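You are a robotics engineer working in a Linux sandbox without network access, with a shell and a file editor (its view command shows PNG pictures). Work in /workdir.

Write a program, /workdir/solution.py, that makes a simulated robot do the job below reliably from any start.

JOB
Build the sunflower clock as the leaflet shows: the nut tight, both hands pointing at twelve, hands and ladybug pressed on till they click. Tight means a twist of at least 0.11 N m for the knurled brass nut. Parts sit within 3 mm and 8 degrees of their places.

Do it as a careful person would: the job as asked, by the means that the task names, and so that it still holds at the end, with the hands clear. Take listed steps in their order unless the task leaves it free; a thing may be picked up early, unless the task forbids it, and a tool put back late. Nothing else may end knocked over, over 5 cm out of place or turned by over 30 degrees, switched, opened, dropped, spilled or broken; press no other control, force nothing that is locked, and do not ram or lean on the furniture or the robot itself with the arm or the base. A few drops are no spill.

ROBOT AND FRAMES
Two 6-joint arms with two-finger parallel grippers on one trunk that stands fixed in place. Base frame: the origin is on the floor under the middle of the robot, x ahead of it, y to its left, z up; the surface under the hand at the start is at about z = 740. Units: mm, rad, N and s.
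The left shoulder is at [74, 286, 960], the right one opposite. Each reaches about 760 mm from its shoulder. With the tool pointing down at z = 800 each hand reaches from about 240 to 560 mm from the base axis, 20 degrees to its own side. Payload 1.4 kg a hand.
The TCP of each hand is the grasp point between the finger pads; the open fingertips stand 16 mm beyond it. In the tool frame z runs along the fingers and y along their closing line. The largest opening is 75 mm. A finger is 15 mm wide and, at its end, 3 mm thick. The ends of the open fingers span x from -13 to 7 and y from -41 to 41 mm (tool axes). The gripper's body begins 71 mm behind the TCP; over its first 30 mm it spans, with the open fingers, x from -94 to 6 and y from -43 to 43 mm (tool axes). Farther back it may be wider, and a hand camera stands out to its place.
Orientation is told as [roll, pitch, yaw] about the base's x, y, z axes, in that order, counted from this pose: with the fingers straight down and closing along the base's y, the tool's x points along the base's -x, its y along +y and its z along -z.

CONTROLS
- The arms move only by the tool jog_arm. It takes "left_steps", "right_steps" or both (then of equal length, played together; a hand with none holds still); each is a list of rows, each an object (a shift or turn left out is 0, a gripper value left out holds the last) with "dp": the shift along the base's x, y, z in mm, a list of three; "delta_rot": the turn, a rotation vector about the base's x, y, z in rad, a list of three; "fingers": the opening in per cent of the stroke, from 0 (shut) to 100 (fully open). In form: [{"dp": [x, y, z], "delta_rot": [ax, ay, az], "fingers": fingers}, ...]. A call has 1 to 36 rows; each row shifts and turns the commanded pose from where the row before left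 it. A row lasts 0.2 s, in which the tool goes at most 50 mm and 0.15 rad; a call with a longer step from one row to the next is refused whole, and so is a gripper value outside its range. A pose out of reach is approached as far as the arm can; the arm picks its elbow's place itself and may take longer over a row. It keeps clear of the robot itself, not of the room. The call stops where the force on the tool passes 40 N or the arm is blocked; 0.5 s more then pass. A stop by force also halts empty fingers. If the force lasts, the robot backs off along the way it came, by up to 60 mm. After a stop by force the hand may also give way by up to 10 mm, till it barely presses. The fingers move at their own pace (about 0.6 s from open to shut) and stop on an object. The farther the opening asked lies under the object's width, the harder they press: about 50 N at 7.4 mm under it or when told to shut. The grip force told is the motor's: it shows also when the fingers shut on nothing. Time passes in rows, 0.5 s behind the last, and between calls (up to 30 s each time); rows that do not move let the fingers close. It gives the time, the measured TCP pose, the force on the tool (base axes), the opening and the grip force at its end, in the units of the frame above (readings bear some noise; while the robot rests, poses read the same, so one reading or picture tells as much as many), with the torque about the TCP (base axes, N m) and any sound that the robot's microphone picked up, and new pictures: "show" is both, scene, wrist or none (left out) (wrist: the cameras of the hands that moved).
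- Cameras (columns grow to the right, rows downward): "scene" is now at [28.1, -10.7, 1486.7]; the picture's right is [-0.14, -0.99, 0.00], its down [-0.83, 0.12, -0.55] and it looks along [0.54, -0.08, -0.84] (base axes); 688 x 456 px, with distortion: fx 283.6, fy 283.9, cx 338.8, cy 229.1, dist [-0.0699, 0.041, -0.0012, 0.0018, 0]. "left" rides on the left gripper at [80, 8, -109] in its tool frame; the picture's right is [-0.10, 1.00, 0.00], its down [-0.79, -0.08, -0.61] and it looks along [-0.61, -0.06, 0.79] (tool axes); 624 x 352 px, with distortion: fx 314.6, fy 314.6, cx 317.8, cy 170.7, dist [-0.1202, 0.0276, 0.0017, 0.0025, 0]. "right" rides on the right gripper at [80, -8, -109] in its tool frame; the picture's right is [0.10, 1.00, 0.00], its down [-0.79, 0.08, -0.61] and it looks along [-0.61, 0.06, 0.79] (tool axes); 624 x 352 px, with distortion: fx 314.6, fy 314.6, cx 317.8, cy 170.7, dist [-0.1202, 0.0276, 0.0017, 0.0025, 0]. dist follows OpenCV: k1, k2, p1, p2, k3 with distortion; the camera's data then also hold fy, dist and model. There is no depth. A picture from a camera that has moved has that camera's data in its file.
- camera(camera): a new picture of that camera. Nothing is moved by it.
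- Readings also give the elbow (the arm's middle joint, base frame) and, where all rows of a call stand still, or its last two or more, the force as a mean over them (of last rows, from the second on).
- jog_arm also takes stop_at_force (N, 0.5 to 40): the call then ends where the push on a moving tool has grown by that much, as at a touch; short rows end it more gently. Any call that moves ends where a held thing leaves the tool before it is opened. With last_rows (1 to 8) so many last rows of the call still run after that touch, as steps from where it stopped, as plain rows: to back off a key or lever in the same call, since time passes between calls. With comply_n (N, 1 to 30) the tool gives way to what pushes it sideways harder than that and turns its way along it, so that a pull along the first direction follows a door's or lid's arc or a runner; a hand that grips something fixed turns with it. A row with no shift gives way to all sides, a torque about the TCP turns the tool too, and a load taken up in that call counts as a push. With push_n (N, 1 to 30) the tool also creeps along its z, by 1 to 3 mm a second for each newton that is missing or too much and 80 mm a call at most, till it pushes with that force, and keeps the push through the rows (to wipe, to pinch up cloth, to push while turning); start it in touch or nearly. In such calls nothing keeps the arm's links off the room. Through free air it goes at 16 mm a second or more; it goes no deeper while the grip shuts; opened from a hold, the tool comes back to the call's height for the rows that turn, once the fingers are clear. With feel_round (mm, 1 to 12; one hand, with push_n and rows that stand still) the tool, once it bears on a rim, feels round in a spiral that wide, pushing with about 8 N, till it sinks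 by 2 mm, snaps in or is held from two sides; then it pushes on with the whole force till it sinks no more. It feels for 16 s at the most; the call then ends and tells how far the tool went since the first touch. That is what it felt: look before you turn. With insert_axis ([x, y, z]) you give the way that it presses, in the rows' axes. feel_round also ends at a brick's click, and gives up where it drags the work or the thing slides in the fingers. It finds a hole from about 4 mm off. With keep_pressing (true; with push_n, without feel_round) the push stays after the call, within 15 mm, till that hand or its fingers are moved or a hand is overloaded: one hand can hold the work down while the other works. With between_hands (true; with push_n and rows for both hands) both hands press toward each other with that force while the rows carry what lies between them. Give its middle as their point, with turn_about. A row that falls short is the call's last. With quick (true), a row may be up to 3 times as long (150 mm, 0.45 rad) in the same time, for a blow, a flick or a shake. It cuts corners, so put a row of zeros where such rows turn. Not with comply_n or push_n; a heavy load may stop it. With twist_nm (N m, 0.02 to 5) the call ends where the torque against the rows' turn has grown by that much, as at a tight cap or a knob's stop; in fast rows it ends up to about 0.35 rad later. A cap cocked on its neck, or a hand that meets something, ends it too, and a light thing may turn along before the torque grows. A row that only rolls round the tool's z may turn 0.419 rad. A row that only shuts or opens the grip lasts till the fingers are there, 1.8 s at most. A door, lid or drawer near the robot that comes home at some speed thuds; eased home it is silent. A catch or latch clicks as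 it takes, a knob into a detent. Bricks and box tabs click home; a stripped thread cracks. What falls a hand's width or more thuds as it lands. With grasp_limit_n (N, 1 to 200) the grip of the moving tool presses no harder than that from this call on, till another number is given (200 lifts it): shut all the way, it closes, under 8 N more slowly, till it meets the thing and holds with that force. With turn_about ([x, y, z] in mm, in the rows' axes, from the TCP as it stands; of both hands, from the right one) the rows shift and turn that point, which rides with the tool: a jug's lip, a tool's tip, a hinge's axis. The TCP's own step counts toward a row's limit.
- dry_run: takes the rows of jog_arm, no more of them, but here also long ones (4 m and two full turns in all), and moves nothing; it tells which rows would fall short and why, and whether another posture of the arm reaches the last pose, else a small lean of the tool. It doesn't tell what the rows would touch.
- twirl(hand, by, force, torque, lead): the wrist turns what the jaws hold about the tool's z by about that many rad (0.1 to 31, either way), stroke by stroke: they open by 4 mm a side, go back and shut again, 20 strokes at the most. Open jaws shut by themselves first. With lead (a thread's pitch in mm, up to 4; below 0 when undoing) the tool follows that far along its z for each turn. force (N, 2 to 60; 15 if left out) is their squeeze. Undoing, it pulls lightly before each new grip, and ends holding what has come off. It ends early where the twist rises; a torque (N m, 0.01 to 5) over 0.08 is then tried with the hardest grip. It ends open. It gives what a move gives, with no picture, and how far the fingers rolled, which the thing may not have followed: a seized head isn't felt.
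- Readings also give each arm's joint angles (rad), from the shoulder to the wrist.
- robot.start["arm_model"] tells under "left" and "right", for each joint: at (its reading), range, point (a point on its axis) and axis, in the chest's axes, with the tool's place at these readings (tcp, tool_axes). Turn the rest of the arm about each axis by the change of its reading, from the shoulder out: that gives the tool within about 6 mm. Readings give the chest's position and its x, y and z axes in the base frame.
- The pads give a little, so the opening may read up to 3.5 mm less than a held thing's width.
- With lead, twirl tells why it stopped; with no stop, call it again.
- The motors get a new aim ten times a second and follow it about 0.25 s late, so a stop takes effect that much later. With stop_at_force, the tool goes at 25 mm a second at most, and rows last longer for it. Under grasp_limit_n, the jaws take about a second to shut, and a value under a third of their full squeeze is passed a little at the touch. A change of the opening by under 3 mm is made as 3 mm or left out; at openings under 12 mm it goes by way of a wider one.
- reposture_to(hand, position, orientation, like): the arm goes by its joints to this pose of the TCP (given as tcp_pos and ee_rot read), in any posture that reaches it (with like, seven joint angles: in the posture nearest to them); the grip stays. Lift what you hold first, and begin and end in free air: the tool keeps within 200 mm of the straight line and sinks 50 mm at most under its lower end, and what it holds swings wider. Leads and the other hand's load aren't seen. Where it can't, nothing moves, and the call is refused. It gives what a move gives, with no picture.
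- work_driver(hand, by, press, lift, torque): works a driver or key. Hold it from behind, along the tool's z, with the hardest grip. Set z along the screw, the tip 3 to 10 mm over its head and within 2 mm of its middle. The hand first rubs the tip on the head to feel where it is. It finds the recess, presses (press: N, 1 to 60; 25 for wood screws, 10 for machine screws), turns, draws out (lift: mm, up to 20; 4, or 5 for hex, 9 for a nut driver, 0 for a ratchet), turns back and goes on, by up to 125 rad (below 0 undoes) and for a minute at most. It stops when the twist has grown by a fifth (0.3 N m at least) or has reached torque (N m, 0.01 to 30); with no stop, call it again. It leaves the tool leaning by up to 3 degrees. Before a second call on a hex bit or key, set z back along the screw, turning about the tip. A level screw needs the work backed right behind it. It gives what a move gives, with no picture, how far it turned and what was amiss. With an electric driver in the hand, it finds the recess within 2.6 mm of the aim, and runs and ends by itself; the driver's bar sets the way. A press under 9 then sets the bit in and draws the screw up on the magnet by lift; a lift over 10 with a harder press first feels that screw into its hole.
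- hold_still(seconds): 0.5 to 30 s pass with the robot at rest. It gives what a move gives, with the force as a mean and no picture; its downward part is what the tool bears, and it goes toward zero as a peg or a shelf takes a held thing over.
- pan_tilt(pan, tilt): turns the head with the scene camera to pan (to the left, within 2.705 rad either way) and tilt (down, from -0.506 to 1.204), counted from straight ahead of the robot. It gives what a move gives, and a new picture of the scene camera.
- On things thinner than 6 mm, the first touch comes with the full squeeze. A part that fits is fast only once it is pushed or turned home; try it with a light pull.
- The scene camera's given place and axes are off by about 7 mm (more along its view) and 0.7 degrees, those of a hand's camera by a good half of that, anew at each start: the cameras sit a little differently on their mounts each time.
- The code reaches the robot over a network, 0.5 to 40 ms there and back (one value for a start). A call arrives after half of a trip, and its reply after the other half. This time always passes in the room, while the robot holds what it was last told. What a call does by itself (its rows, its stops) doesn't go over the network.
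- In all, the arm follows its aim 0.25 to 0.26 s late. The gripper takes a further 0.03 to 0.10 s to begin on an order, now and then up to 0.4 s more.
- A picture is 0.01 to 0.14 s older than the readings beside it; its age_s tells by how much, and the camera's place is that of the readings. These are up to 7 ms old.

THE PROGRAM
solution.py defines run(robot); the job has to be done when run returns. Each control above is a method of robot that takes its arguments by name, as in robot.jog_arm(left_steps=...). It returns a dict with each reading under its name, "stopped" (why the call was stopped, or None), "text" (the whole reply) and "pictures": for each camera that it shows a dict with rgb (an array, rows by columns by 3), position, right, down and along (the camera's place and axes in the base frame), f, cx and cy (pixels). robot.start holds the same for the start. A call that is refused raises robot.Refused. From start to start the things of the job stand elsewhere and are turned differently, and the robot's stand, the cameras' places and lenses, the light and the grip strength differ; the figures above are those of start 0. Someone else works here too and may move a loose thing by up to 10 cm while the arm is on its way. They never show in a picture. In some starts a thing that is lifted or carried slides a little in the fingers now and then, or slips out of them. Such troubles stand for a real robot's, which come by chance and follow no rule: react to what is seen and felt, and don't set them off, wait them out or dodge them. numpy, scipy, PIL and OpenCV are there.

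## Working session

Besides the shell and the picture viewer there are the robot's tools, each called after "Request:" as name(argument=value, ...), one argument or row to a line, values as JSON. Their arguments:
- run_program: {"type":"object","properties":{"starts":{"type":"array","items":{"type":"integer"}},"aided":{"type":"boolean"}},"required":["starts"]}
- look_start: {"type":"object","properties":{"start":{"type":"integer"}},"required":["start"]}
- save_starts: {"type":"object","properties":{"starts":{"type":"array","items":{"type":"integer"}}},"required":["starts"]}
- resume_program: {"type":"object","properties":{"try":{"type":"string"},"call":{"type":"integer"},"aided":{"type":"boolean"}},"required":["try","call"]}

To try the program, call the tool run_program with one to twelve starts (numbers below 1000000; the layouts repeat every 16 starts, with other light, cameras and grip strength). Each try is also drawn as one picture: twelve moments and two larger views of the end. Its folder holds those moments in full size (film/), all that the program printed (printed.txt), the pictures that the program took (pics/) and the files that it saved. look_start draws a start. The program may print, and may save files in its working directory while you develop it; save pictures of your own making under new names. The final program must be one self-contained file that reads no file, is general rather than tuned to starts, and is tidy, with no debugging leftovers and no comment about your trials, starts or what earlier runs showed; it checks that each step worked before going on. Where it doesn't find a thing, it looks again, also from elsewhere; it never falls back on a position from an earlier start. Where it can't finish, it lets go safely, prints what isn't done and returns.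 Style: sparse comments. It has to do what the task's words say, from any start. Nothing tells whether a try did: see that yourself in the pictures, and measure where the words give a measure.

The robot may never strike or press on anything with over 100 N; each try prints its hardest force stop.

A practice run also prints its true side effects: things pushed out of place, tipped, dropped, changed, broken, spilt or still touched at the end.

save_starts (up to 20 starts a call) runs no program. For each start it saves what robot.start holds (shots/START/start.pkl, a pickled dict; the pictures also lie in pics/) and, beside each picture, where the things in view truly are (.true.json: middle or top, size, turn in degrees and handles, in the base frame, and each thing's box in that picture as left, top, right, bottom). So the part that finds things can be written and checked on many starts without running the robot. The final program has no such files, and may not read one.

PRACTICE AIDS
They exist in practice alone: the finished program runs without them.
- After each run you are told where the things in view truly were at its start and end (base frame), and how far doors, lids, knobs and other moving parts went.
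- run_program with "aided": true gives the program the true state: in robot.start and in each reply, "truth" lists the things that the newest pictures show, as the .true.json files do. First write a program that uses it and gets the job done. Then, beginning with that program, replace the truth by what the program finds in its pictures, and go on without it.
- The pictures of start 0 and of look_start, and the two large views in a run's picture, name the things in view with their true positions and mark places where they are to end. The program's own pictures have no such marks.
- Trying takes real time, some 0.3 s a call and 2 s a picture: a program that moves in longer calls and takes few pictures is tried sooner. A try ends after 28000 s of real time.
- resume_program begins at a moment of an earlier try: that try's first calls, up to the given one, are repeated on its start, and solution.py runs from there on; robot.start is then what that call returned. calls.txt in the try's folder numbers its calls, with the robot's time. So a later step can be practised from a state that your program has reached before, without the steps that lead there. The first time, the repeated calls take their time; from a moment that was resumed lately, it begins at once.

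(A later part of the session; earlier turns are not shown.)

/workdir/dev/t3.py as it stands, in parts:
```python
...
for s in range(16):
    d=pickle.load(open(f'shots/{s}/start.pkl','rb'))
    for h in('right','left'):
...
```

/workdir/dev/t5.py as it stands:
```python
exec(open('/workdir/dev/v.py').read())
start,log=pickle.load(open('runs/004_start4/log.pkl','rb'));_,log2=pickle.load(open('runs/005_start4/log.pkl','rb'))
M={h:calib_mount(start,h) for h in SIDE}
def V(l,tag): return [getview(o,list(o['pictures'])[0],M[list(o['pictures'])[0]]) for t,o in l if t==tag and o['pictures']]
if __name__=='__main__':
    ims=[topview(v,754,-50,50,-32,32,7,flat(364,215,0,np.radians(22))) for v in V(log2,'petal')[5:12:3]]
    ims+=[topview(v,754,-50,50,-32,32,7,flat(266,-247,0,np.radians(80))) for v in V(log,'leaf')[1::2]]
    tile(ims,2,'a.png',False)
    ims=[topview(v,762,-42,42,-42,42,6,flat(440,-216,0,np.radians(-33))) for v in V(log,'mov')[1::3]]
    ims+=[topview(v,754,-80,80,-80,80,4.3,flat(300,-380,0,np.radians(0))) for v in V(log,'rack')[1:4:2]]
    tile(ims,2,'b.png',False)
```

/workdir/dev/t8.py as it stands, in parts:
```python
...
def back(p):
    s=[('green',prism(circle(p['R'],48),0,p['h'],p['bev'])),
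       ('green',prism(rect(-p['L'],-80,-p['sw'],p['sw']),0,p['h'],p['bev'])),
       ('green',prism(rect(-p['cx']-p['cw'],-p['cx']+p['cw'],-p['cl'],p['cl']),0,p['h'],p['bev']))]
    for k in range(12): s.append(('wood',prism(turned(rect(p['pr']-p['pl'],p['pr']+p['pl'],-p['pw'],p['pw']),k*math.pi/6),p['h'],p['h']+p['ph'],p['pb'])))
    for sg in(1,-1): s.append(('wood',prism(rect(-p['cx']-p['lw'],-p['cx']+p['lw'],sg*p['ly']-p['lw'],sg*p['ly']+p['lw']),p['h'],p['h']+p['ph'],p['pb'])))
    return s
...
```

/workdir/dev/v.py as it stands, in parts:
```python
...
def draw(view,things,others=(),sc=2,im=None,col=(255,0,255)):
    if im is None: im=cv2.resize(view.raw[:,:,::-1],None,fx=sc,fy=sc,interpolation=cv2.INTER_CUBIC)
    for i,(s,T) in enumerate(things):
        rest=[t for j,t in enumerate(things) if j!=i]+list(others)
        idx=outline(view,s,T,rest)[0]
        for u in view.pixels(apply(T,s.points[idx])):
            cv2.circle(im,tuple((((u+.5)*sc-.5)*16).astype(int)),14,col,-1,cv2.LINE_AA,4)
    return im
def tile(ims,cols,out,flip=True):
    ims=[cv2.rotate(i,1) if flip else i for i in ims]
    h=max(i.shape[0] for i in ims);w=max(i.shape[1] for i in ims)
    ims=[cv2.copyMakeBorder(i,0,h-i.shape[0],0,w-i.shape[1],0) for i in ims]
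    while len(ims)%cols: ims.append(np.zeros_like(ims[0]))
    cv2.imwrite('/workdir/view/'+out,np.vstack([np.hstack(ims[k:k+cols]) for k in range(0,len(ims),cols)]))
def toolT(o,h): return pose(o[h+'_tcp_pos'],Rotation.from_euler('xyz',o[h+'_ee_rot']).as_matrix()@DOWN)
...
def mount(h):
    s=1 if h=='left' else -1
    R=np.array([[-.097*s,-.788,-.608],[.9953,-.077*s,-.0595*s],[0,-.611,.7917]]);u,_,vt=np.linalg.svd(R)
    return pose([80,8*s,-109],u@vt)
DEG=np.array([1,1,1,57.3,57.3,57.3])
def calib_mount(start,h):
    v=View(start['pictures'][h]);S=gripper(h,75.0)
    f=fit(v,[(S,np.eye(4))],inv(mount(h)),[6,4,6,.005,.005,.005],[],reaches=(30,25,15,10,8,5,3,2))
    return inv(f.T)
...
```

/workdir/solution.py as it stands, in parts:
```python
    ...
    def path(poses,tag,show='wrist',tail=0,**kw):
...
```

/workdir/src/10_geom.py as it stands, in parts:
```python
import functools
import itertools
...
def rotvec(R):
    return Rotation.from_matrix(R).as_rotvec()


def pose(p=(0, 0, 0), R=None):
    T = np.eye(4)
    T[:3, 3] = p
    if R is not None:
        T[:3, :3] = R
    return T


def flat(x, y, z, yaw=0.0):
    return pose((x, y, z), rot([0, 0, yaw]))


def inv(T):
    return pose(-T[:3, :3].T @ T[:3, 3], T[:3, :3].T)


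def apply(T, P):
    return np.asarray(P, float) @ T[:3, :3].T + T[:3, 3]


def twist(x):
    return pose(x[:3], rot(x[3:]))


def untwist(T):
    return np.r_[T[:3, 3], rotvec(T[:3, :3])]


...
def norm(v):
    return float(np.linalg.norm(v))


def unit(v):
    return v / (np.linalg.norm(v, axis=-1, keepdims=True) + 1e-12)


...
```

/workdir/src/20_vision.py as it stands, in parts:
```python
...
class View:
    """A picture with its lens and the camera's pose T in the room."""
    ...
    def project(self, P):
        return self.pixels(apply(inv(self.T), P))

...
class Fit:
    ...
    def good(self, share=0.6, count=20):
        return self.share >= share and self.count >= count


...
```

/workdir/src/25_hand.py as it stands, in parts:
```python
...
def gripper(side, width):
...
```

```bash
cd /workdir && cat > dev/t10.py <<'E'
exec(open('/workdir/dev/v.py').read())
sys.path.insert(0,'dev');from lib0 import Kin
p,data,M=pickle.load(open('dev/back.pkl','rb'))
start,_=pickle.load(open('runs/004_start4/log.pkl','rb'))
F=flat(426,-45.3,740,np.radians(2))
np.set_printoptions(precision=1,formatter={'float':lambda x:'%6.1f'%x})
rows=[]
for o,h,T in data:
    k=Kin(start,h);Tr=toolT(o,h);qr=k.ik(Tr[:3,3],Tr[:3,:3],np.array(o[h+'_joint angles'])[k.IDX])
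    Tt=F@inv(T)@inv(M[h]);qt=k.ik(Tt[:3,3],Tt[:3,:3],qr)
    if qt is None or qr is None: continue
    print(h[0],qr*57.3,1e3*(qt-qr),untwist(inv(Tr)@Tt)*DEG)
    rows.append((h,k,qr,Tt))
E
python3 dev/t10.py
```

```text
r [  28.6   44.7   76.2   58.6   89.4   80.2] [ -17.5   -6.4   14.4  -10.5  -16.8   17.5] [  -4.8   -0.5   -0.1   -0.3    0.9    2.0]
r [  19.8   53.9   62.5   70.5   71.7   70.2] [ -12.7    2.9   -1.8   -3.5  -14.5   20.3] [  -3.7    1.9   -1.7   -0.6    0.7    1.8]
r [  31.4   56.1   57.1   68.4   89.6   31.8] [ -15.5    3.2    1.8   -3.2  -17.6   21.9] [  -2.3   -2.3    1.4   -0.8    0.6    2.1]
r [  35.8   55.9   55.5   68.6   89.5  -15.7] [ -12.3   -0.0    8.9   -8.2  -14.2   26.0] [   1.4   -1.7    2.3   -0.8   -0.2    2.2]
r [  39.7   48.9   68.0   63.6   89.6  -63.4] [ -11.1   -5.0   18.7  -13.4  -16.9   27.2] [   2.9    2.1    3.0   -0.4   -0.9    2.2]
r [  56.1   28.7  104.2   46.6   90.0  -47.8] [ -11.7   -1.1   13.0  -10.5  -18.3   22.3] [   2.3    2.2    3.0   -0.8   -0.7    1.9]
r [  62.6   44.0   83.6   66.8  102.8  -38.8] [  -9.0    6.6   12.6  -19.9  -13.0   35.0] [  -0.5    1.7    6.7   -0.7   -0.5    2.5]
r [  47.6   34.5   98.4   48.6   90.2   12.5] [  -9.2   -0.3    9.8  -12.0  -13.5   22.0] [   0.3   -0.0    2.1   -0.8    0.0    1.8]
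r [  45.0   54.3   64.6   79.7   86.5   10.8] [  -7.5   -5.6   21.5  -29.2   -8.7   31.7] [  -2.6    0.4    3.4   -0.8   -0.6    2.2]
r [  39.8   24.3  114.5   41.3   89.3   85.4] [ -19.9   -3.6   10.4   -8.0  -15.0   15.9] [  -4.0   -0.3    0.3   -0.2    0.9    2.1]
r [  28.2   28.0  110.7   46.3   71.3   73.2] [ -14.3   -2.3    6.4  -10.9  -13.3   19.7] [  -2.7    1.9   -1.4   -0.9    0.6    1.8]
r [  19.3   33.0   91.6   54.6   90.6  -72.6] [  -6.5   -8.2   13.1  -11.5  -22.9   25.6] [  -0.9    2.4    1.0   -0.0   -1.4    1.8]
r [  26.9   41.0   80.0   66.5  104.8  -63.6] [ -11.7   -6.4   13.7  -17.5  -25.7   26.0] [  -0.1    1.5    3.3   -0.3   -1.6    2.3]
r [  12.5   42.2   79.5   59.1   90.1    0.5] [ -10.2   -3.1    5.0   -8.5  -23.7   22.6] [  -0.9    1.0    0.1   -1.4   -0.4    1.9]
r [  34.7   34.0   97.2   49.7   90.3    5.6] [ -15.4   -0.8    6.2   -8.6  -18.2   19.0] [  -0.3   -1.4    1.2   -1.1   -0.1    2.0]
r [  34.7   33.9   97.3   49.7   90.3    5.6] [ -15.4   -0.3    5.2   -7.9  -18.4   18.8] [  -0.4   -1.4    1.1   -1.1   -0.1    2.0]
r [  34.7   34.0   97.2   49.7   90.3    5.6] [ -15.6   -1.1    6.5   -9.8  -19.1   19.4] [  -0.5   -1.3    1.1   -1.1   -0.1    2.0]
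r [  34.7   34.0   97.2   49.7   90.3    5.6] [ -15.5   -1.2    6.3   -9.7  -19.6   19.3] [  -0.5   -1.2    1.1   -1.2   -0.1    2.0]
r [  34.7   34.0   97.1   49.8   90.3    5.5] [ -14.4   -1.5    6.8  -10.5  -19.0   20.4] [  -0.5   -0.8    1.1   -1.1   -0.2    2.0]
r [  34.7   34.0   96.9   49.8   90.3    5.5] [ -14.5   -2.4    7.6  -10.5  -19.0   21.4] [  -0.4   -0.9    1.0   -1.1   -0.2    2.1]
r [  34.5   34.0   96.5   50.0   90.2    5.4] [ -11.4   -3.0    8.5  -11.7  -17.3   22.6] [  -0.4   -0.1    1.0   -1.0   -0.3    2.0]
r [  34.5   34.0   96.2   50.1   90.3    5.5] [ -11.4   -0.9    5.1   -8.1  -17.8   20.7] [  -0.4   -0.1    0.9   -1.0   -0.1    1.8]
r [  34.5   34.0   96.0   50.2   90.3    5.5] [ -10.6   -2.0    6.4   -9.7  -18.3   20.6] [  -0.4    0.3    0.9   -1.1   -0.2    1.8]
r [  34.5   34.0   96.0   50.1   90.3    5.5] [ -10.8   -2.1    6.8  -10.2  -18.5   20.3] [  -0.5    0.2    0.9   -1.1   -0.2    1.8]
r [  34.6   34.0   96.1   50.0   90.3    5.5] [ -12.8   -0.7    4.5   -6.9  -18.5   20.4] [  -0.4   -0.5    0.8   -1.1   -0.1    1.9]
r [  34.6   34.0   96.1   50.0   90.3    5.5] [ -12.7   -1.0    5.1   -7.4  -18.4   20.6] [  -0.3   -0.5    0.9   -1.1   -0.1    1.9]
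r [  34.7   34.0   96.3   50.1   90.3    5.5] [ -15.5   -2.0    7.0   -8.9  -19.1   20.1] [  -0.2   -1.3    0.9   -1.1   -0.1    2.0]
r [  34.7   34.0   96.5   50.1   90.2    5.5] [ -15.1   -2.3    7.1   -9.3  -17.8   20.9] [  -0.3   -1.3    0.9   -1.0   -0.2    2.1]
r [  34.8   34.0   96.9   50.0   90.3    5.5] [ -15.7   -2.0    7.3  -10.3  -19.2   20.5] [  -0.5   -1.3    1.0   -1.1   -0.2    2.1]
r [  34.8   34.0   96.9   50.0   90.3    5.6] [ -15.8   -1.9    6.9   -9.9  -18.9   20.4] [  -0.5   -1.4    1.0   -1.1   -0.2    2.1]
r [  34.8   34.0   97.1   50.0   90.3    5.6] [ -16.0   -1.2    6.6   -9.4  -18.6   21.4] [  -0.4   -1.4    1.1   -1.1   -0.1    2.1]
l [  43.7   40.9   76.2   54.3   78.0  -58.6] [  -9.9   40.2  -59.7   63.8   14.4  -52.9] [   7.4    4.1    0.9    1.6    2.0    2.0]
l [  46.9   38.5   83.1   45.1   87.7   -5.1] [ -12.7   37.6  -50.0   54.4   11.2  -58.1] [   3.1    9.8    2.9   -0.5    2.5    2.5]
l [  50.5   40.7   75.8   53.6  101.3   49.5] [ -13.3   35.3  -50.1   52.9   14.4  -60.4] [  -4.6    9.3    4.1   -2.3    0.8    3.2]
l [  39.6   61.4   39.5   79.1   90.2   90.8] [  -5.7   76.1 -137.0   98.8   17.9  -54.7] [  -5.9    3.5    3.2   -2.2   -1.0    2.8]
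l [  51.1   54.4   55.6   74.8  103.2  103.4] [  -9.5   49.6  -77.2   67.5   18.2  -56.4] [  -6.9    2.4    5.0   -2.1   -1.4    3.2]
r [  43.0   37.0   81.6   62.0  106.2   94.7] [ -15.1   -6.6   18.1  -12.7  -17.8   20.7] [  -2.8   -0.7    2.7    0.3    1.0    2.0]
r [  41.7   26.3  101.1   40.0  102.3   40.5] [  -9.4   -5.1   12.7   -8.9  -18.4   17.9] [   1.2   -0.8    1.0   -0.7    0.6    1.6]
r [  34.5   23.3  104.5   36.2   84.6  -16.2] [  -8.8   -4.1    7.8   -3.5  -17.9   19.9] [   1.5    0.9   -0.1   -0.8   -0.3    1.6]
r [  29.9   31.1   90.1   53.1   73.5  -72.7] [  -6.4   -6.9   10.8   -5.3  -16.0   23.9] [   0.2    2.5   -0.2   -0.1   -0.9    1.7]
```

```bash
cd /workdir && cat > dev/t7.py <<'E'
exec(open('/workdir/dev/v.py').read())
ims=[]
for s in range(16):
    st=pickle.load(open(f'shots/{s}/start.pkl','rb'));v=View(st['pictures']['scene'])
    xs=np.arange(1000,150,-3.6);ys=np.arange(850,-850,-3.6)
    P=np.stack(np.broadcast_arrays(xs[:,None],ys[None],740.),-1);uv=v.project(P).astype(np.float32)
    im=cv2.remap(v.raw[:,:,::-1],uv[...,0],uv[...,1],cv2.INTER_LINEAR)
    for y in(-600,0,600): cv2.line(im,(int((850-y)/3.6),0),(int((850-y)/3.6),8),(255,0,255),2)
    for x in(300,500,700,900): cv2.putText(im,'-%d'%x,(0,int((1000-x)/3.6)+3),0,.35,(255,0,255),1)
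    cv2.putText(im,str(s),(40,20),0,.7,(255,0,0),2);ims.append(im)
tile(ims,4,'a.png',False)
E
python3 dev/t7.py
```

```text
(no output)
```

View /workdir/view/a.png

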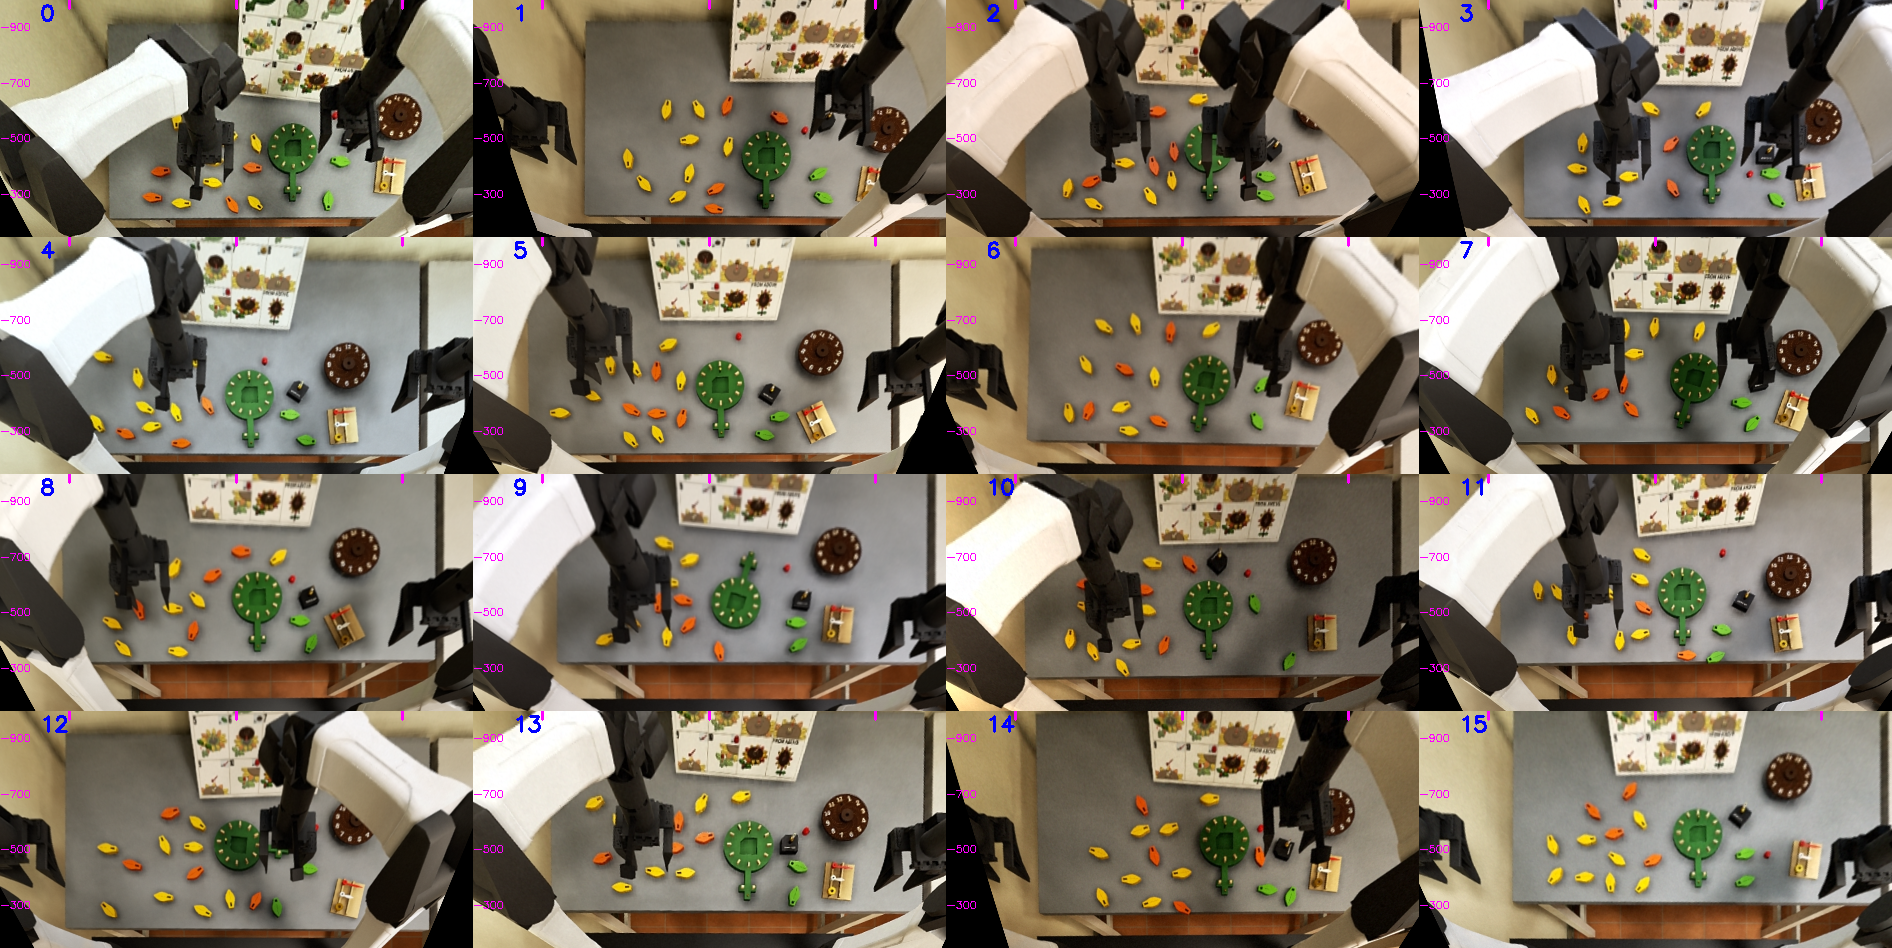

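```bash
cd /workdir && df -h . | tail -1 && du -sh runs/* && ls runs/009_start4 runs/009_start4/pics | head -20 && head -5 runs/009_start4/calls.txt | cut -c1-300 && cat > src/40_kin.py <<'E'


# ---------------------------------------------------------------- the arms

JOINTS = [0, 1, 3, 4, 5, 6]


def about(axis, a):
    c, s = math.cos(a), math.sin(a)
    return np.array([[[1, 0, 0], [0, c, -s], [0, s, c]], [[c, 0, s], [0, 1, 0], [-s, 0, c]],
                     [[c, -s, 0], [s, c, 0], [0, 0, 1]]][axis])


class Chain:
    """Kinematics in closed form: a turret, three parallel pitch joints, a yaw joint and a roll joint."""

    def __init__(self, model, chest):
        q = np.array(model["at"])[JOINTS]
        self.low, self.high = np.array(model["range"])[JOINTS].T
        P, roll = np.array(model["point"])[JOINTS] + chest, unit(np.array(model["axis"][-1]))
        self.base = P[0] * [1, 1, 0]
        wrist = P[5] + roll * (roll @ (P[4] - P[5]))
        plane = (np.vstack([P[1:4], wrist]) - self.base) @ about(2, q[0])
        spots = plane[:, 2] + 1j * plane[:, 0]
        self.shoulder = spots[0]
        self.links = np.diff(spots) * np.exp(-1j * np.cumsum(q[1:4]))
        self.tool = np.eye(4)
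        axes = Rotation.from_matrix(np.array(model["tool_axes"]).T).as_matrix()
        self.tool = inv(self.fk(q)) @ pose(np.array(model["tcp"]) + chest, axes)
        self.flange = inv(self.tool)

    def fk(self, q):
        w = self.shoulder + self.links @ np.exp(1j * np.cumsum(q[1:4]))
        turret = about(2, q[0])
        R = turret @ about(1, q[1] + q[2] + q[3]) @ about(0, q[4] - math.pi / 2) @ about(2, q[5])
        return pose(self.base + turret @ [w.imag, 0, w.real], R) @ self.tool

    def ik(self, T):
        """The joints for T; beyond reach, those of the stretched arm."""
        W = T @ self.flange
        x, y, z = W[:3, 3] - self.base
        turret = math.atan2(y, x)
        R = about(2, -turret) @ W[:3, :3]
        pitch = math.atan2(R[0, 2], R[2, 2]) % (2 * math.pi)
        upper, fore, hand = self.links
        d = z + 1j * math.hypot(x, y) - self.shoulder - hand * cmath.exp(1j * pitch)
        cosine = (abs(d) ** 2 - abs(upper) ** 2 - abs(fore) ** 2) / (2 * abs(upper) * abs(fore))
        elbow = math.acos(min(1.0, max(-1.0, cosine))) - cmath.phase(fore / upper)
        lift = cmath.phase(d / (upper + fore * cmath.exp(1j * elbow)))
        yaw = math.pi / 2 - math.asin(min(1.0, max(-1.0, R[1, 2])))
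        return np.array([turret, lift, elbow, pitch - lift - elbow, yaw, math.atan2(R[1, 0], R[1, 1])])

    def slack(self, q):
        """How far q is from the joints' stops and from the stretched arm."""
        return min((q - self.low).min(), (self.high - q).min(), (q[2] - 0.45) / 3)
E
sed -i 's/^import functools/import cmath\nimport functools/' src/10_geom.py
cat > dev/t10.py <<'E'
exec(open('/workdir/dev/v.py').read())
p,data,M=pickle.load(open('dev/back.pkl','rb'))
start,log=pickle.load(open('runs/004_start4/log.pkl','rb'))
C={h:Chain(start['arm_model'][h],np.array(start['chest position'])) for h in SIDE}
print(C['right'].tool,C['right'].links,C['right'].shoulder,C['left'].tool,C['left'].links)
for t,o in log[:30:3]:
    T=toolT(o,'right');q=C['right'].ik(T);print(1e3*(q-np.array(o['right_joint angles'])[JOINTS]),abs(C['right'].fk(q)-T).max())
F=flat(426,-45.3,740,np.radians(2))
obs=[(h,C[h].ik(toolT(o,h)),T) for i,(o,h,T) in enumerate(data) if not 15<i<31]
def model(x,h,q):
    k=3+(0 if h=='right' else 14);c=C[h];w=c.fk(q)[:3,3]-c.base;r=np.hypot(w[0],w[1])
    e=r-20-264*np.sin(q[1]);sag=np.array([0,x[k+12]*(r-400)/400,x[k+13]*(e-250)/250,0,0,0])
    return c.fk(q+x[k:k+6]+sag)@twist(x[k+6:k+12])
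for name,s2,s3 in(('offsets',[1e-6]*6,[1e-6]*2),('+tool',[1.5]*3+[.003]*3,[1e-6]*2),('+sag',[1.5]*3+[.003]*3,[.02]*2)):
    sig=np.r_[20,20,.1,np.tile(np.r_[[.03]*6,s2,s3],2)]
    def res(x):
        B=F@flat(x[0],x[1],0,x[2])
        return np.r_[np.concatenate([untwist(inv(B)@model(x,h,q)@M[h]@T)/[1.5,1.5,.7,.003,.003,.004] for h,q,T in obs]),x/sig]
    r=least_squares(res,np.zeros(31),x_scale=sig);e=r.fun[:-31].reshape(-1,6)*[1.5,1.5,.7,.003,.003,.004]*DEG
    print(name,'rms',np.sqrt((e**2).mean(0)),'\n',r.x[:3],r.x[3:17]*np.r_[[1e3]*6,1,1,1,[1e3]*5],'\n',r.x[17:]*np.r_[[1e3]*6,1,1,1,[1e3]*5])
    if name=='+tool': pickle.dump(r.x,open('dev/cal4.pkl','wb'))
E
python3 dev/t10.py
```

```text
/dev/vda        252G  2.0G   80G   3% /
1.2M	runs/002_start1
15M	runs/003_start5
54M	runs/004_start4
50M	runs/005_start4
182M	runs/006_start4
67M	runs/007_start4
138M	runs/008_start4
49M	runs/009_start4
runs/009_start4:
calls.txt
film
film.png
log.pkl
pics
printed.txt
solution.py

runs/009_start4/pics:
000_left.json
000_left.png
000_right.json
000_right.png
000_scene.json
000_scene.png
022_right.json
022_right.png
024_right.json
024_right.png
1 2.0 s jog_arm
2 9.7 s jog_arm
3 17.4 s jog_arm
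4 25.2 s jog_arm
5 32.9 s jog_arm
[[  1.    -0.    -0.    43.99]
 [  0.     1.     0.    -0.02]
 [  0.    -0.     1.   166.26]
 [  0.     0.     0.     1.  ]] [264.01 +0.02j 244.96-60.j    73.99 -0.03j] (960+20.000238704656923j) [[   1.     -0.      0.    -96.74]
 [   0.      1.     -0.02 -251.94]
 [  -0.      0.02    1.    163.78]
 [   0.      0.      0.      1.  ]] [257.18-28.82j 128.29-22.67j  74.02 +0.24j]
[ 0.14  1.38 -1.12  0.11 -0.22  0.23] 1.1368683772161603e-13
[-0.3  -1.11  3.43 -1.11 -0.33 -0.32] 1.1368683772161603e-13
[ 0.32 -1.55  2.   -1.82  0.37 -1.29] 1.4921397450962104e-13
[-0.57 -0.11  0.36 -0.64 -0.28  1.41] 1.4210854715202004e-14
[ 0.59  0.8   1.35 -1.04 -0.5  -0.57] 5.684341886080802e-14
[-0.89 -0.73  1.43 -0.74 -0.66 -0.78] 2.842170943040401e-14
[ 0.8  -1.11  1.79 -1.25  1.27  1.47] 1.1368683772161603e-13
[ 0.25 -0.21 -0.18 -0.35 -1.38  0.37] 1.1368683772161603e-13
[ 0.07  0.19  0.18 -0.37  0.85 -0.1 ] 1.1368683772161603e-13
[ 1.28  0.49  0.14  0.42 -0.59  0.93] 3.3306690738754696e-16
offsets rms [38.08 16.35  5.68  0.88  0.38  0.34] 
 [-40.59  65.01   0.14] [156.12  23.29 -34.29   7.13 -19.78  45.23  -0.     0.     0.     0.    -0.    -0.    -0.     0.  ] 
 [ 118.91 -145.01  327.28 -155.32    8.36   30.37    0.      0.     -0.     -0.      0.     -0.      0.      0.  ]
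+tool rms [23.75 12.23  5.46  0.51  0.59  0.35] 
 [-61.63  87.98   0.21] [223.7   24.73 -39.07  11.41 -20.19  45.21  -0.99   0.7    0.61   0.51  -1.74   0.33  -0.     0.  ] 
 [  71.18 -141.58  281.67 -105.31    6.94  -61.72   35.71   52.3    -0.15  -42.67   11.36  -16.46    0.      0.  ]
+sag rms [21.38 11.08  2.41  0.72  1.02  0.28] 
 [-53.3   79.5    0.19] [197.93  25.67 -35.35   9.08 -19.77  40.67  -0.94   0.62  -0.19   0.3   -1.59   0.3  -13.32  15.32] 
 [  53.8   -96.24  229.15 -116.87  -10.37  -68.77   32.62   50.65  -11.01  -15.4    20.84  -14.16  206.67   -1.42]
```

```bash
cd /workdir && python3 - <<'E'
import pickle,numpy as np
for n in (4,0,7):
  s=pickle.load(open(f'shots/{n}/start.pkl','rb'))
  for h in ('left','right'):
    m=s['arm_model'][h];print(h,m['at'],m['point'][0],m['point'][1],m['axis'][0],m['axis'][1],m['axis'][5],m['axis'][6],m['range'][0])
E
```

```text
left [0.51609, 0.23248, 0.0, 1.64794, 1.25559, 1.56224, 0.51505] [60.0, 300.0, -40.9] [77.4, 290.1, 0.0] [0.0, 0.0, -1.0] [0.4935, 0.8698, 0.0] [0.8698, -0.4935, 0.0055] [-0.0006, 0.0101, 0.9999] [-2.58309, 3.01942]
right [-0.49602, 0.1035, 0.0, 1.80799, 1.23028, 1.58197, -0.49428] [60.0, -300.0, -40.9] [77.6, -309.5, 0.0] [0.0, 0.0, 1.0] [0.4759, 0.8795, 0.0] [-0.8795, 0.4759, 0.0001] [-0.0054, -0.0097, -0.9999] [-2.58309, 3.01942]
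left [0.76585, 0.28536, 0.0, 1.57952, 1.26973, 1.57638, 0.76376] [60.0, 300.0, -40.9] [74.4, 286.1, 0.0] [0.0, 0.0, -1.0] [0.6932, 0.7208, 0.0] [0.7208, -0.6931, 0.0071] [-0.0089, 0.0009, 1.0] [-2.58309, 3.01942]
right [0.12287, 0.21537, 0.0, 1.67011, 1.25158, 1.56451, 0.12252] [60.0, -300.0, -40.9] [79.8, -297.5, 0.0] [0.0, 0.0, 1.0] [-0.1225, 0.9925, 0.0] [-0.9925, -0.1225, -0.0047] [0.0038, 0.0068, -1.0] [-2.58309, 3.01942]
left [0.53093, 0.26128, 0.0, 1.40045, 1.47445, 1.56294, 0.52779] [60.0, 300.0, -40.9] [77.2, 289.9, 0.0] [0.0, 0.0, -1.0] [0.5064, 0.8623, 0.0] [0.8623, -0.5064, 0.0054] [-0.0007, 0.0095, 1.0] [-2.58309, 3.01942]
right [0.32603, 0.29461, 0.0, 1.57045, 1.27374, 1.56347, 0.32341] [60.0, -300.0, -40.9] [78.9, -293.6, 0.0] [0.0, 0.0, 1.0] [-0.3203, 0.9473, 0.0] [-0.9473, -0.3203, -0.0029] [0.0004, 0.0079, -1.0] [-2.58309, 3.01942]
```

```bash
cd /workdir && python3 - <<'E'
s=open('src/40_kin.py').read()
s=s.replace('''        q = np.array(model["at"])[JOINTS]
        self.low, self.high = np.array(model["range"])[JOINTS].T
        P, roll = np.array(model["point"])[JOINTS] + chest, unit(np.array(model["axis"][-1]))
''','''        # The left arm counts its turret, yaw and roll the other way round.
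        sign, middle = np.array([1, 0, 0, 0, 1, 1]) * (model["axis"][0][2] - 1) + 1, np.eye(6)[4] * math.pi / 2
        q, *stops = (np.c_[model["at"], model["range"]][JOINTS].T - middle) * sign + middle
        self.low, self.high = np.sort(stops, axis=0)
        P, roll = np.array(model["point"])[JOINTS] + chest, unit(np.array(model["axis"][-1]))
''')
open('src/40_kin.py','w').write(s)
E
python3 dev/t10.py | tail -12
```

```text
[ 0.25 -0.21 -0.18 -0.35 -1.38  0.37] 1.1368683772161603e-13
[ 0.07  0.19  0.18 -0.37  0.85 -0.1 ] 1.1368683772161603e-13
[ 1.28  0.49  0.14  0.42 -0.59  0.93] 3.3306690738754696e-16
offsets rms [1.16 1.57 1.01 0.21 0.23 0.18] 
 [-3.97  7.96  0.02] [  7.     1.     3.74  -7.97 -18.71  26.13  -0.     0.    -0.     0.    -0.    -0.     0.     0.  ] 
 [ 14.17   3.08   6.67  31.62 -15.9   44.8    0.     0.    -0.     0.    -0.     0.    -0.    -0.  ]
+tool rms [0.92 1.2  0.95 0.2  0.23 0.18] 
 [-4.19  7.51  0.01] [  5.96  -0.38  10.52 -11.95 -18.92  25.68  -1.11   0.43  -1.     0.2   -2.24   0.18   0.     0.  ] 
 [ 13.27   4.76   4.01  33.02 -15.93  44.43   0.12   0.29  -0.09   0.83  -0.59   0.39  -0.    -0.  ]
+sag rms [0.83 1.24 0.97 0.2  0.22 0.18] 
 [-3.83  7.51  0.01] [  5.46   0.42   9.32 -11.02 -18.96  25.73  -1.15   0.44  -0.9    0.19  -2.09   0.18  -0.7    3.67] 
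 [ 13.73   7.11   2.47  33.48 -16.01  45.31   0.08   0.26  -0.2    0.94  -0.67   0.41  -6.77 -12.46]
```

```bash
cd /workdir && cat > dev/t11.py <<'E'
__name__='x';exec(open('/workdir/dev/t5.py').read())
C={h:Chain(start['arm_model'][h],np.array(start['chest position'])) for h in SIDE}
X=pickle.load(open('dev/cal4.pkl','rb'));FB=flat(426,-45.3,740,np.radians(2));FIX=FB@inv(FB@flat(X[0],X[1],0,X[2]))
def VC(l,tag):
    vs=V(l,tag)
    for v in vs:
        k=3 if v.side=='right' else 17;c=C[v.side]
        v.T=FIX@c.fk(c.ik(toolT(v.o,v.side))+X[k:k+6])@twist(X[k+6:k+12])@M[v.side]
    return vs
def zoom(v,P,r=45,sc=5,things=()):
    im=draw(v,things,v.hand,sc=sc);c=v.project(np.array(P,float)).astype(int);b=r*sc+400*sc
    im=cv2.copyMakeBorder(im,b,b,b,b,0);return im[b+sc*(c[1]-r):b+sc*(c[1]+r),b+sc*(c[0]-r):b+sc*(c[0]+r)]
if sys.argv[1]=='z':
    ims=[zoom(v,[440,-216,775],75,3) for v in VC(log,'mov')[:4]]
    ims+=[zoom(v,apply(FB,[-170,0,22]),37,6) for v in VC(log,'stem')[:4]]
    ims+=[zoom(v,apply(FB,[15,0,18]),75,3) for v in VC(log,'back')[:4]]
    tile(ims,4,'a.png')
E
python3 dev/t11.py z
```

```text
(no output)
```

View /workdir/view/a.png

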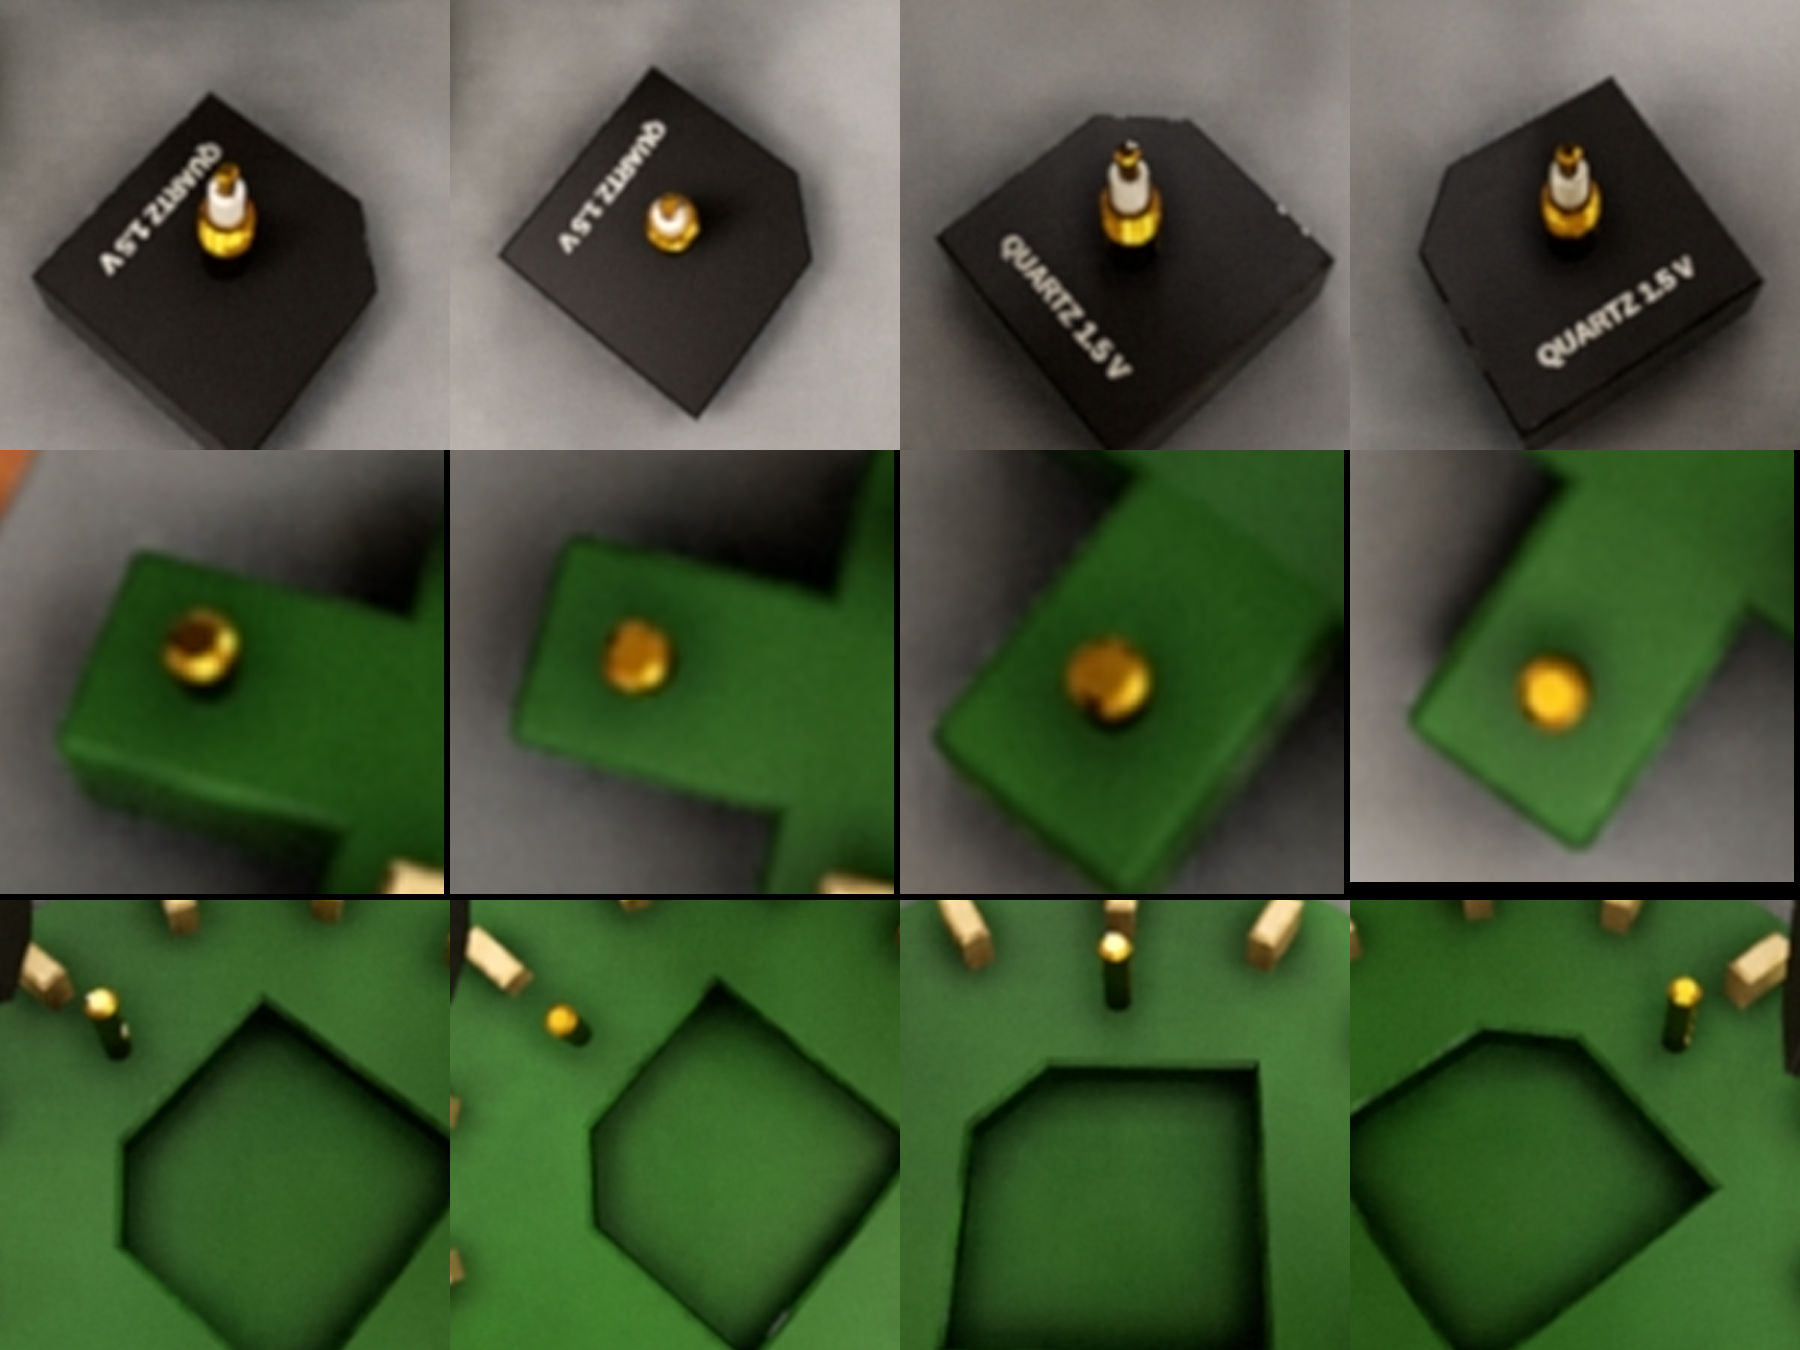

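```bash
cd /workdir && cat > src/45_arm.py <<'E'


LEVER = np.array([420.0, 420.0, 300.0, 240.0, 170.0, 60.0])


def tool_pose(reply, side):
    return pose(reply[side + "_tcp_pos"], Rotation.from_euler("xyz", reply[side + "_ee_rot"]).as_matrix() @ DOWN)


class Arm:
    """Poses are true ones; q is what the motors read, and lead how far their aim runs ahead of that."""

    def __init__(self, robot, side):
        self.robot, self.side = robot, side
        self.chain = Chain(robot.start["arm_model"][side], np.array(robot.start["chest position"]))
        self.offset, self.lead, self.way = np.zeros(6), np.zeros(6), np.zeros(6)
        self.friction = np.array([4.0, 13.0, 4.0, 3.0, 4.0, 4.0]) * 1e-3
        self.play, self.lag = 0.003, 0.0
        self.q = self.chain.ik(tool_pose(robot.start, side))
        self.take(robot.start)
        self.mount = self.find_mount(robot.start["pictures"][side])

    def find_mount(self, pic):
        view = View(pic)
        given = inv(view.T) @ tool_pose(self.reply, self.side)
        hand = [(gripper(self.side, round(self.width, 1)), np.eye(4))]
        found = fit(view, hand, given, [6, 4, 6, 0.005, 0.005, 0.005], reaches=(30, 25, 15, 10, 8, 5, 3, 2))
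        return inv(found.T if found.good(0.4, 60) else given)

    def take(self, reply):
        q = self.chain.ik(tool_pose(reply, self.side))
        self.lag = float(np.clip(self.lag + (q[0] - self.q[0]) / self.play, -1, 1))
        self.reply, self.q, self.width = reply, q, reply[self.side + "_width"]
        self.force = np.array(reply.get(self.side + "_mean force", reply[self.side + "_contact_force"]))

    @property
    def joints(self):
        return self.q + self.offset - np.eye(6)[0] * self.play * self.lag

    @property
    def T(self):
        return self.chain.fk(self.joints)

    def slack(self, T):
        return self.chain.slack(self.chain.ik(T) - self.offset)

    def view(self):
        view = View(self.reply["pictures"][self.side], self.T @ self.mount)
        view.hand = [(gripper(self.side, round(self.width, 1)), inv(self.mount))]
        return view

    def look(self):
        self.jog([{}], show=True)
        return self.view()

    def jog(self, rows, show=False, **options):
        self.take(self.robot.jog_arm(**{self.side + "_steps": rows}, show="wrist" if show else "none", **options))
        return self.reply

    def follow(self, path, opening=None, show=False, free=True, **options):
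        """Runs through true joint angles, a row each, leading every joint by its friction."""
        q0, way0, here = self.q, self.way, self.joints
        steps = np.diff(np.vstack([here, path]), axis=0)
        aim = start = self.chain.fk(q0 + self.lead)
        rows, way, lag = [], np.zeros(6), self.lag
        for k, goal in enumerate(path):
            ahead = steps[k:k + 3].sum(0) if k else steps[:3].sum(0)
            total = np.abs(steps.sum(0)) * LEVER
            way = np.where((np.abs(ahead) * LEVER > 0.3) | ((way == 0) & (total > 0.3)), np.sign(ahead), way)
            lag = way[0] or lag
            wanted = goal - self.offset + np.eye(6)[0] * self.play * lag
            T = self.chain.fk(np.clip(wanted + way * self.friction, self.chain.low, self.chain.high))
            n = math.ceil(max(norm(T[:3, 3] - aim[:3, 3]) / 49, norm(rotvec(T[:3, :3] @ aim[:3, :3].T)) / 0.148, 1))
            for left in range(n, 0, -1):
                dp = ((T[:3, 3] - aim[:3, 3]) / left).round(1)
                turn = (rotvec(T[:3, :3] @ aim[:3, :3].T) / left).round(4)
                aim = pose(aim[:3, 3] + dp, rot(turn) @ aim[:3, :3])
                rows.append({"dp": dp.tolist(), "delta_rot": turn.tolist()})
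        if opening is not None:
            rows[0]["fingers"] = min(100.0, opening / 0.75)
        rows += [{}] * show
        for k in range(0, len(rows), 36):
            if self.jog(rows[k:k + 36], show and k + 36 >= len(rows), **options)["stopped"]:
                self.lead, self.way = np.zeros(6), np.zeros(6)
                return False
        self.lead = self.chain.ik(aim) - self.q
        moved = (self.q - q0) * way > 0.002
        if free:
            clear = moved & (way * way0 < 0) & ((self.q - q0) * way > 2 * self.friction)
            self.friction += 0.15 * clear * np.clip((wanted - self.q) * way, -0.01, 0.01)
            self.friction = np.clip(self.friction, 0.001, 0.06)
            most = 1.5 * self.friction + 0.003
            self.lead = np.where(moved, way * self.friction, np.clip(self.lead, -most, most))
        self.way = np.where(moved, way, 0)
        return True

    def line(self, T, step=25.0, **options):
        """Straight to the pose T."""
        A = self.T
        shift, turn = T[:3, 3] - A[:3, 3], rotvec(T[:3, :3] @ A[:3, :3].T)
        n = math.ceil(max(norm(shift) / step, norm(turn) / 0.1, 1))
        shares = np.r_[np.arange(1, n) / n, 1 - 0.3 / n, 1]
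        return self.follow([self.chain.ik(pose(A[:3, 3] + shift * s, rot(turn * s) @ A[:3, :3])) for s in shares], **options)

    def swing(self, T, **options):
        """To the pose T by way of the joints, without sinking under the straight line."""
        A, a, b = self.T, self.joints, self.chain.ik(T)
        n = math.ceil(max(np.abs(b - a).max() / 0.13, abs(b[0] - a[0] - b[5] + a[5]) / 0.13,
                          (np.abs(b - a) * LEVER)[[0, 2]].max() / 42, norm(T[:3, 3] - A[:3, 3]) / 40, 1))
        path = []
        for s in np.r_[np.arange(1, n) / n, 1 - 0.3 / n, 1]:
            q = a + (b - a) * s
            P = self.chain.fk(q)
            P[2, 3] = A[2, 3] + (T[2, 3] - A[2, 3]) * s
            level = self.chain.ik(P)
            path.append(level if self.chain.slack(level - self.offset) > 0 else q)
        return self.follow(path, **options)

    def grip(self, opening, show=False, **options):
        return self.jog([{"fingers": min(100.0, opening / 0.75)}] + [{}] * 2, show, **options)


def stance(p, yaw, pitch=0.0, roll=0.0):
    return pose(p, about(2, yaw) @ about(1, pitch) @ about(0, roll) @ DOWN)
E
cat > dev/rec.py <<'E'
import pickle,time,cv2,numpy as np
class Rec:
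    def __init__(s,r):
        s._r=r;s.start=r.start;s.Refused=r.Refused;s.f=open('log.pkl','wb');s.tag='';s.n=0;s.extra=None;s.save('start',{},r.start)
    def save(s,name,kw,o):
        o=dict(o);o['pictures']={k:{**p,'rgb':cv2.imencode('.png',p['rgb'],[16,1])[1]} for k,p in o.get('pictures',{}).items()}
        pickle.dump((s.n,s.tag,name,kw,o),s.f);s.f.flush()
    def note(s,what,x): pickle.dump((s.n,s.tag,'note',what,x),s.f)
    def __getattr__(s,name):
        fn=getattr(s._r,name)
        def call(**kw):
            o=fn(**kw);s.n+=1;s.save(name,kw,o);return o
        return call
def load(path):
    out=[]
    with open(path+'/log.pkl','rb') as f:
        while 1:
            try: out.append(pickle.load(f))
            except EOFError: return out
def unpack(o):
    return {**o,'pictures':{k:{**p,'rgb':cv2.imdecode(p['rgb'],1)} for k,p in o['pictures'].items()}}
E
cat > build.sh <<'E'
#!/bin/sh
# usage: build.sh [dev file to append]
cd /workdir; cat src/[0-9]*.py $1 > solution.py
E
chmod +x build.sh
cat > dev/e1.py <<'E'

import sys;sys.path.insert(0,'/workdir/dev');from rec import Rec
np.set_printoptions(precision=2,suppress=True,linewidth=170)
def run(robot):
    robot=Rec(robot);L=Arm(robot,'left');A=Arm(robot,'right')
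    L.swing(stance([200,520,950],0.9))
    def look(tgt,yaw,pitch,dist,tag,off=0.15,zmin=800):
        T=stance([0,0,0],yaw,pitch);a=np.arctan2(0.61,0.79)-off
        T[:3,3]=np.array(tgt)-T[:3,:3]@np.array([-np.sin(a),0,np.cos(a)])*dist-T[:3,:3]@A.mount[:3,3]
        if A.slack(T)<0.02 or T[2,3]<zmin: print('skip',tag,yaw,pitch,T[:3,3]);return
        robot.tag=''
        if A.T[2,3]<835 and norm(A.T[:3,3]-T[:3,3])>30: A.line(flat(0,0,840-A.T[2,3])@A.T)
        H=T.copy();H[2,3]=max(H[2,3],840);A.swing(H)
        robot.tag=tag;A.line(T,show=True);print(tag,untwist(inv(T)@A.T)*[1,1,1,1e3,1e3,1e3],A.friction*1e3)
    for yaw in(-1.0,-0.3,0.4,1.1):
        look([440,-216,785],yaw,-0.45,145,'mov',zmin=780)
        look([440,-216,785],yaw,-0.62,160,'mov',zmin=780)
    for yaw in(-1.2,-0.5,0.2,0.9):
        look([545,-105,750],yaw,-0.45,150,'bug',zmin=765)
        look([545,-105,750],yaw,-0.2,140,'bug',zmin=765)
    for yaw in(-0.7,0.2,0.9):
        look([521,-382,765],yaw,-0.5,230,'dial',zmin=790)
        look([521,-382,765],yaw,-0.2,200,'dial',zmin=790)
    for yaw in(-1.9,-1.2,-0.4,0.4,1.2,1.75):
        look([315,-360,760],yaw,-0.35,170,'rack',zmin=785)
        look([315,-360,760],yaw,0,170,'rack',zmin=785)
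    for yaw in(-0.6,0.3,1.2,2.0):
        look([256,-51,760],yaw,-0.4,150,'pin',zmin=780)
    for yaw in(0,0.6):
        look([440,-45,760],yaw,-0.45,170,'back',zmin=790)
    robot.tag='';A.swing(stance([480,-150,880],0.3,-0.6))
    robot.tag='leaflet'
    for p,pt in(([620,-130,830],-0.6),([640,-130,815],-0.5),([630,-100,800],-0.55)): A.line(stance(p,0.3,pt),show=True)
E
./build.sh dev/e1.py
```

```text
(no output)
```

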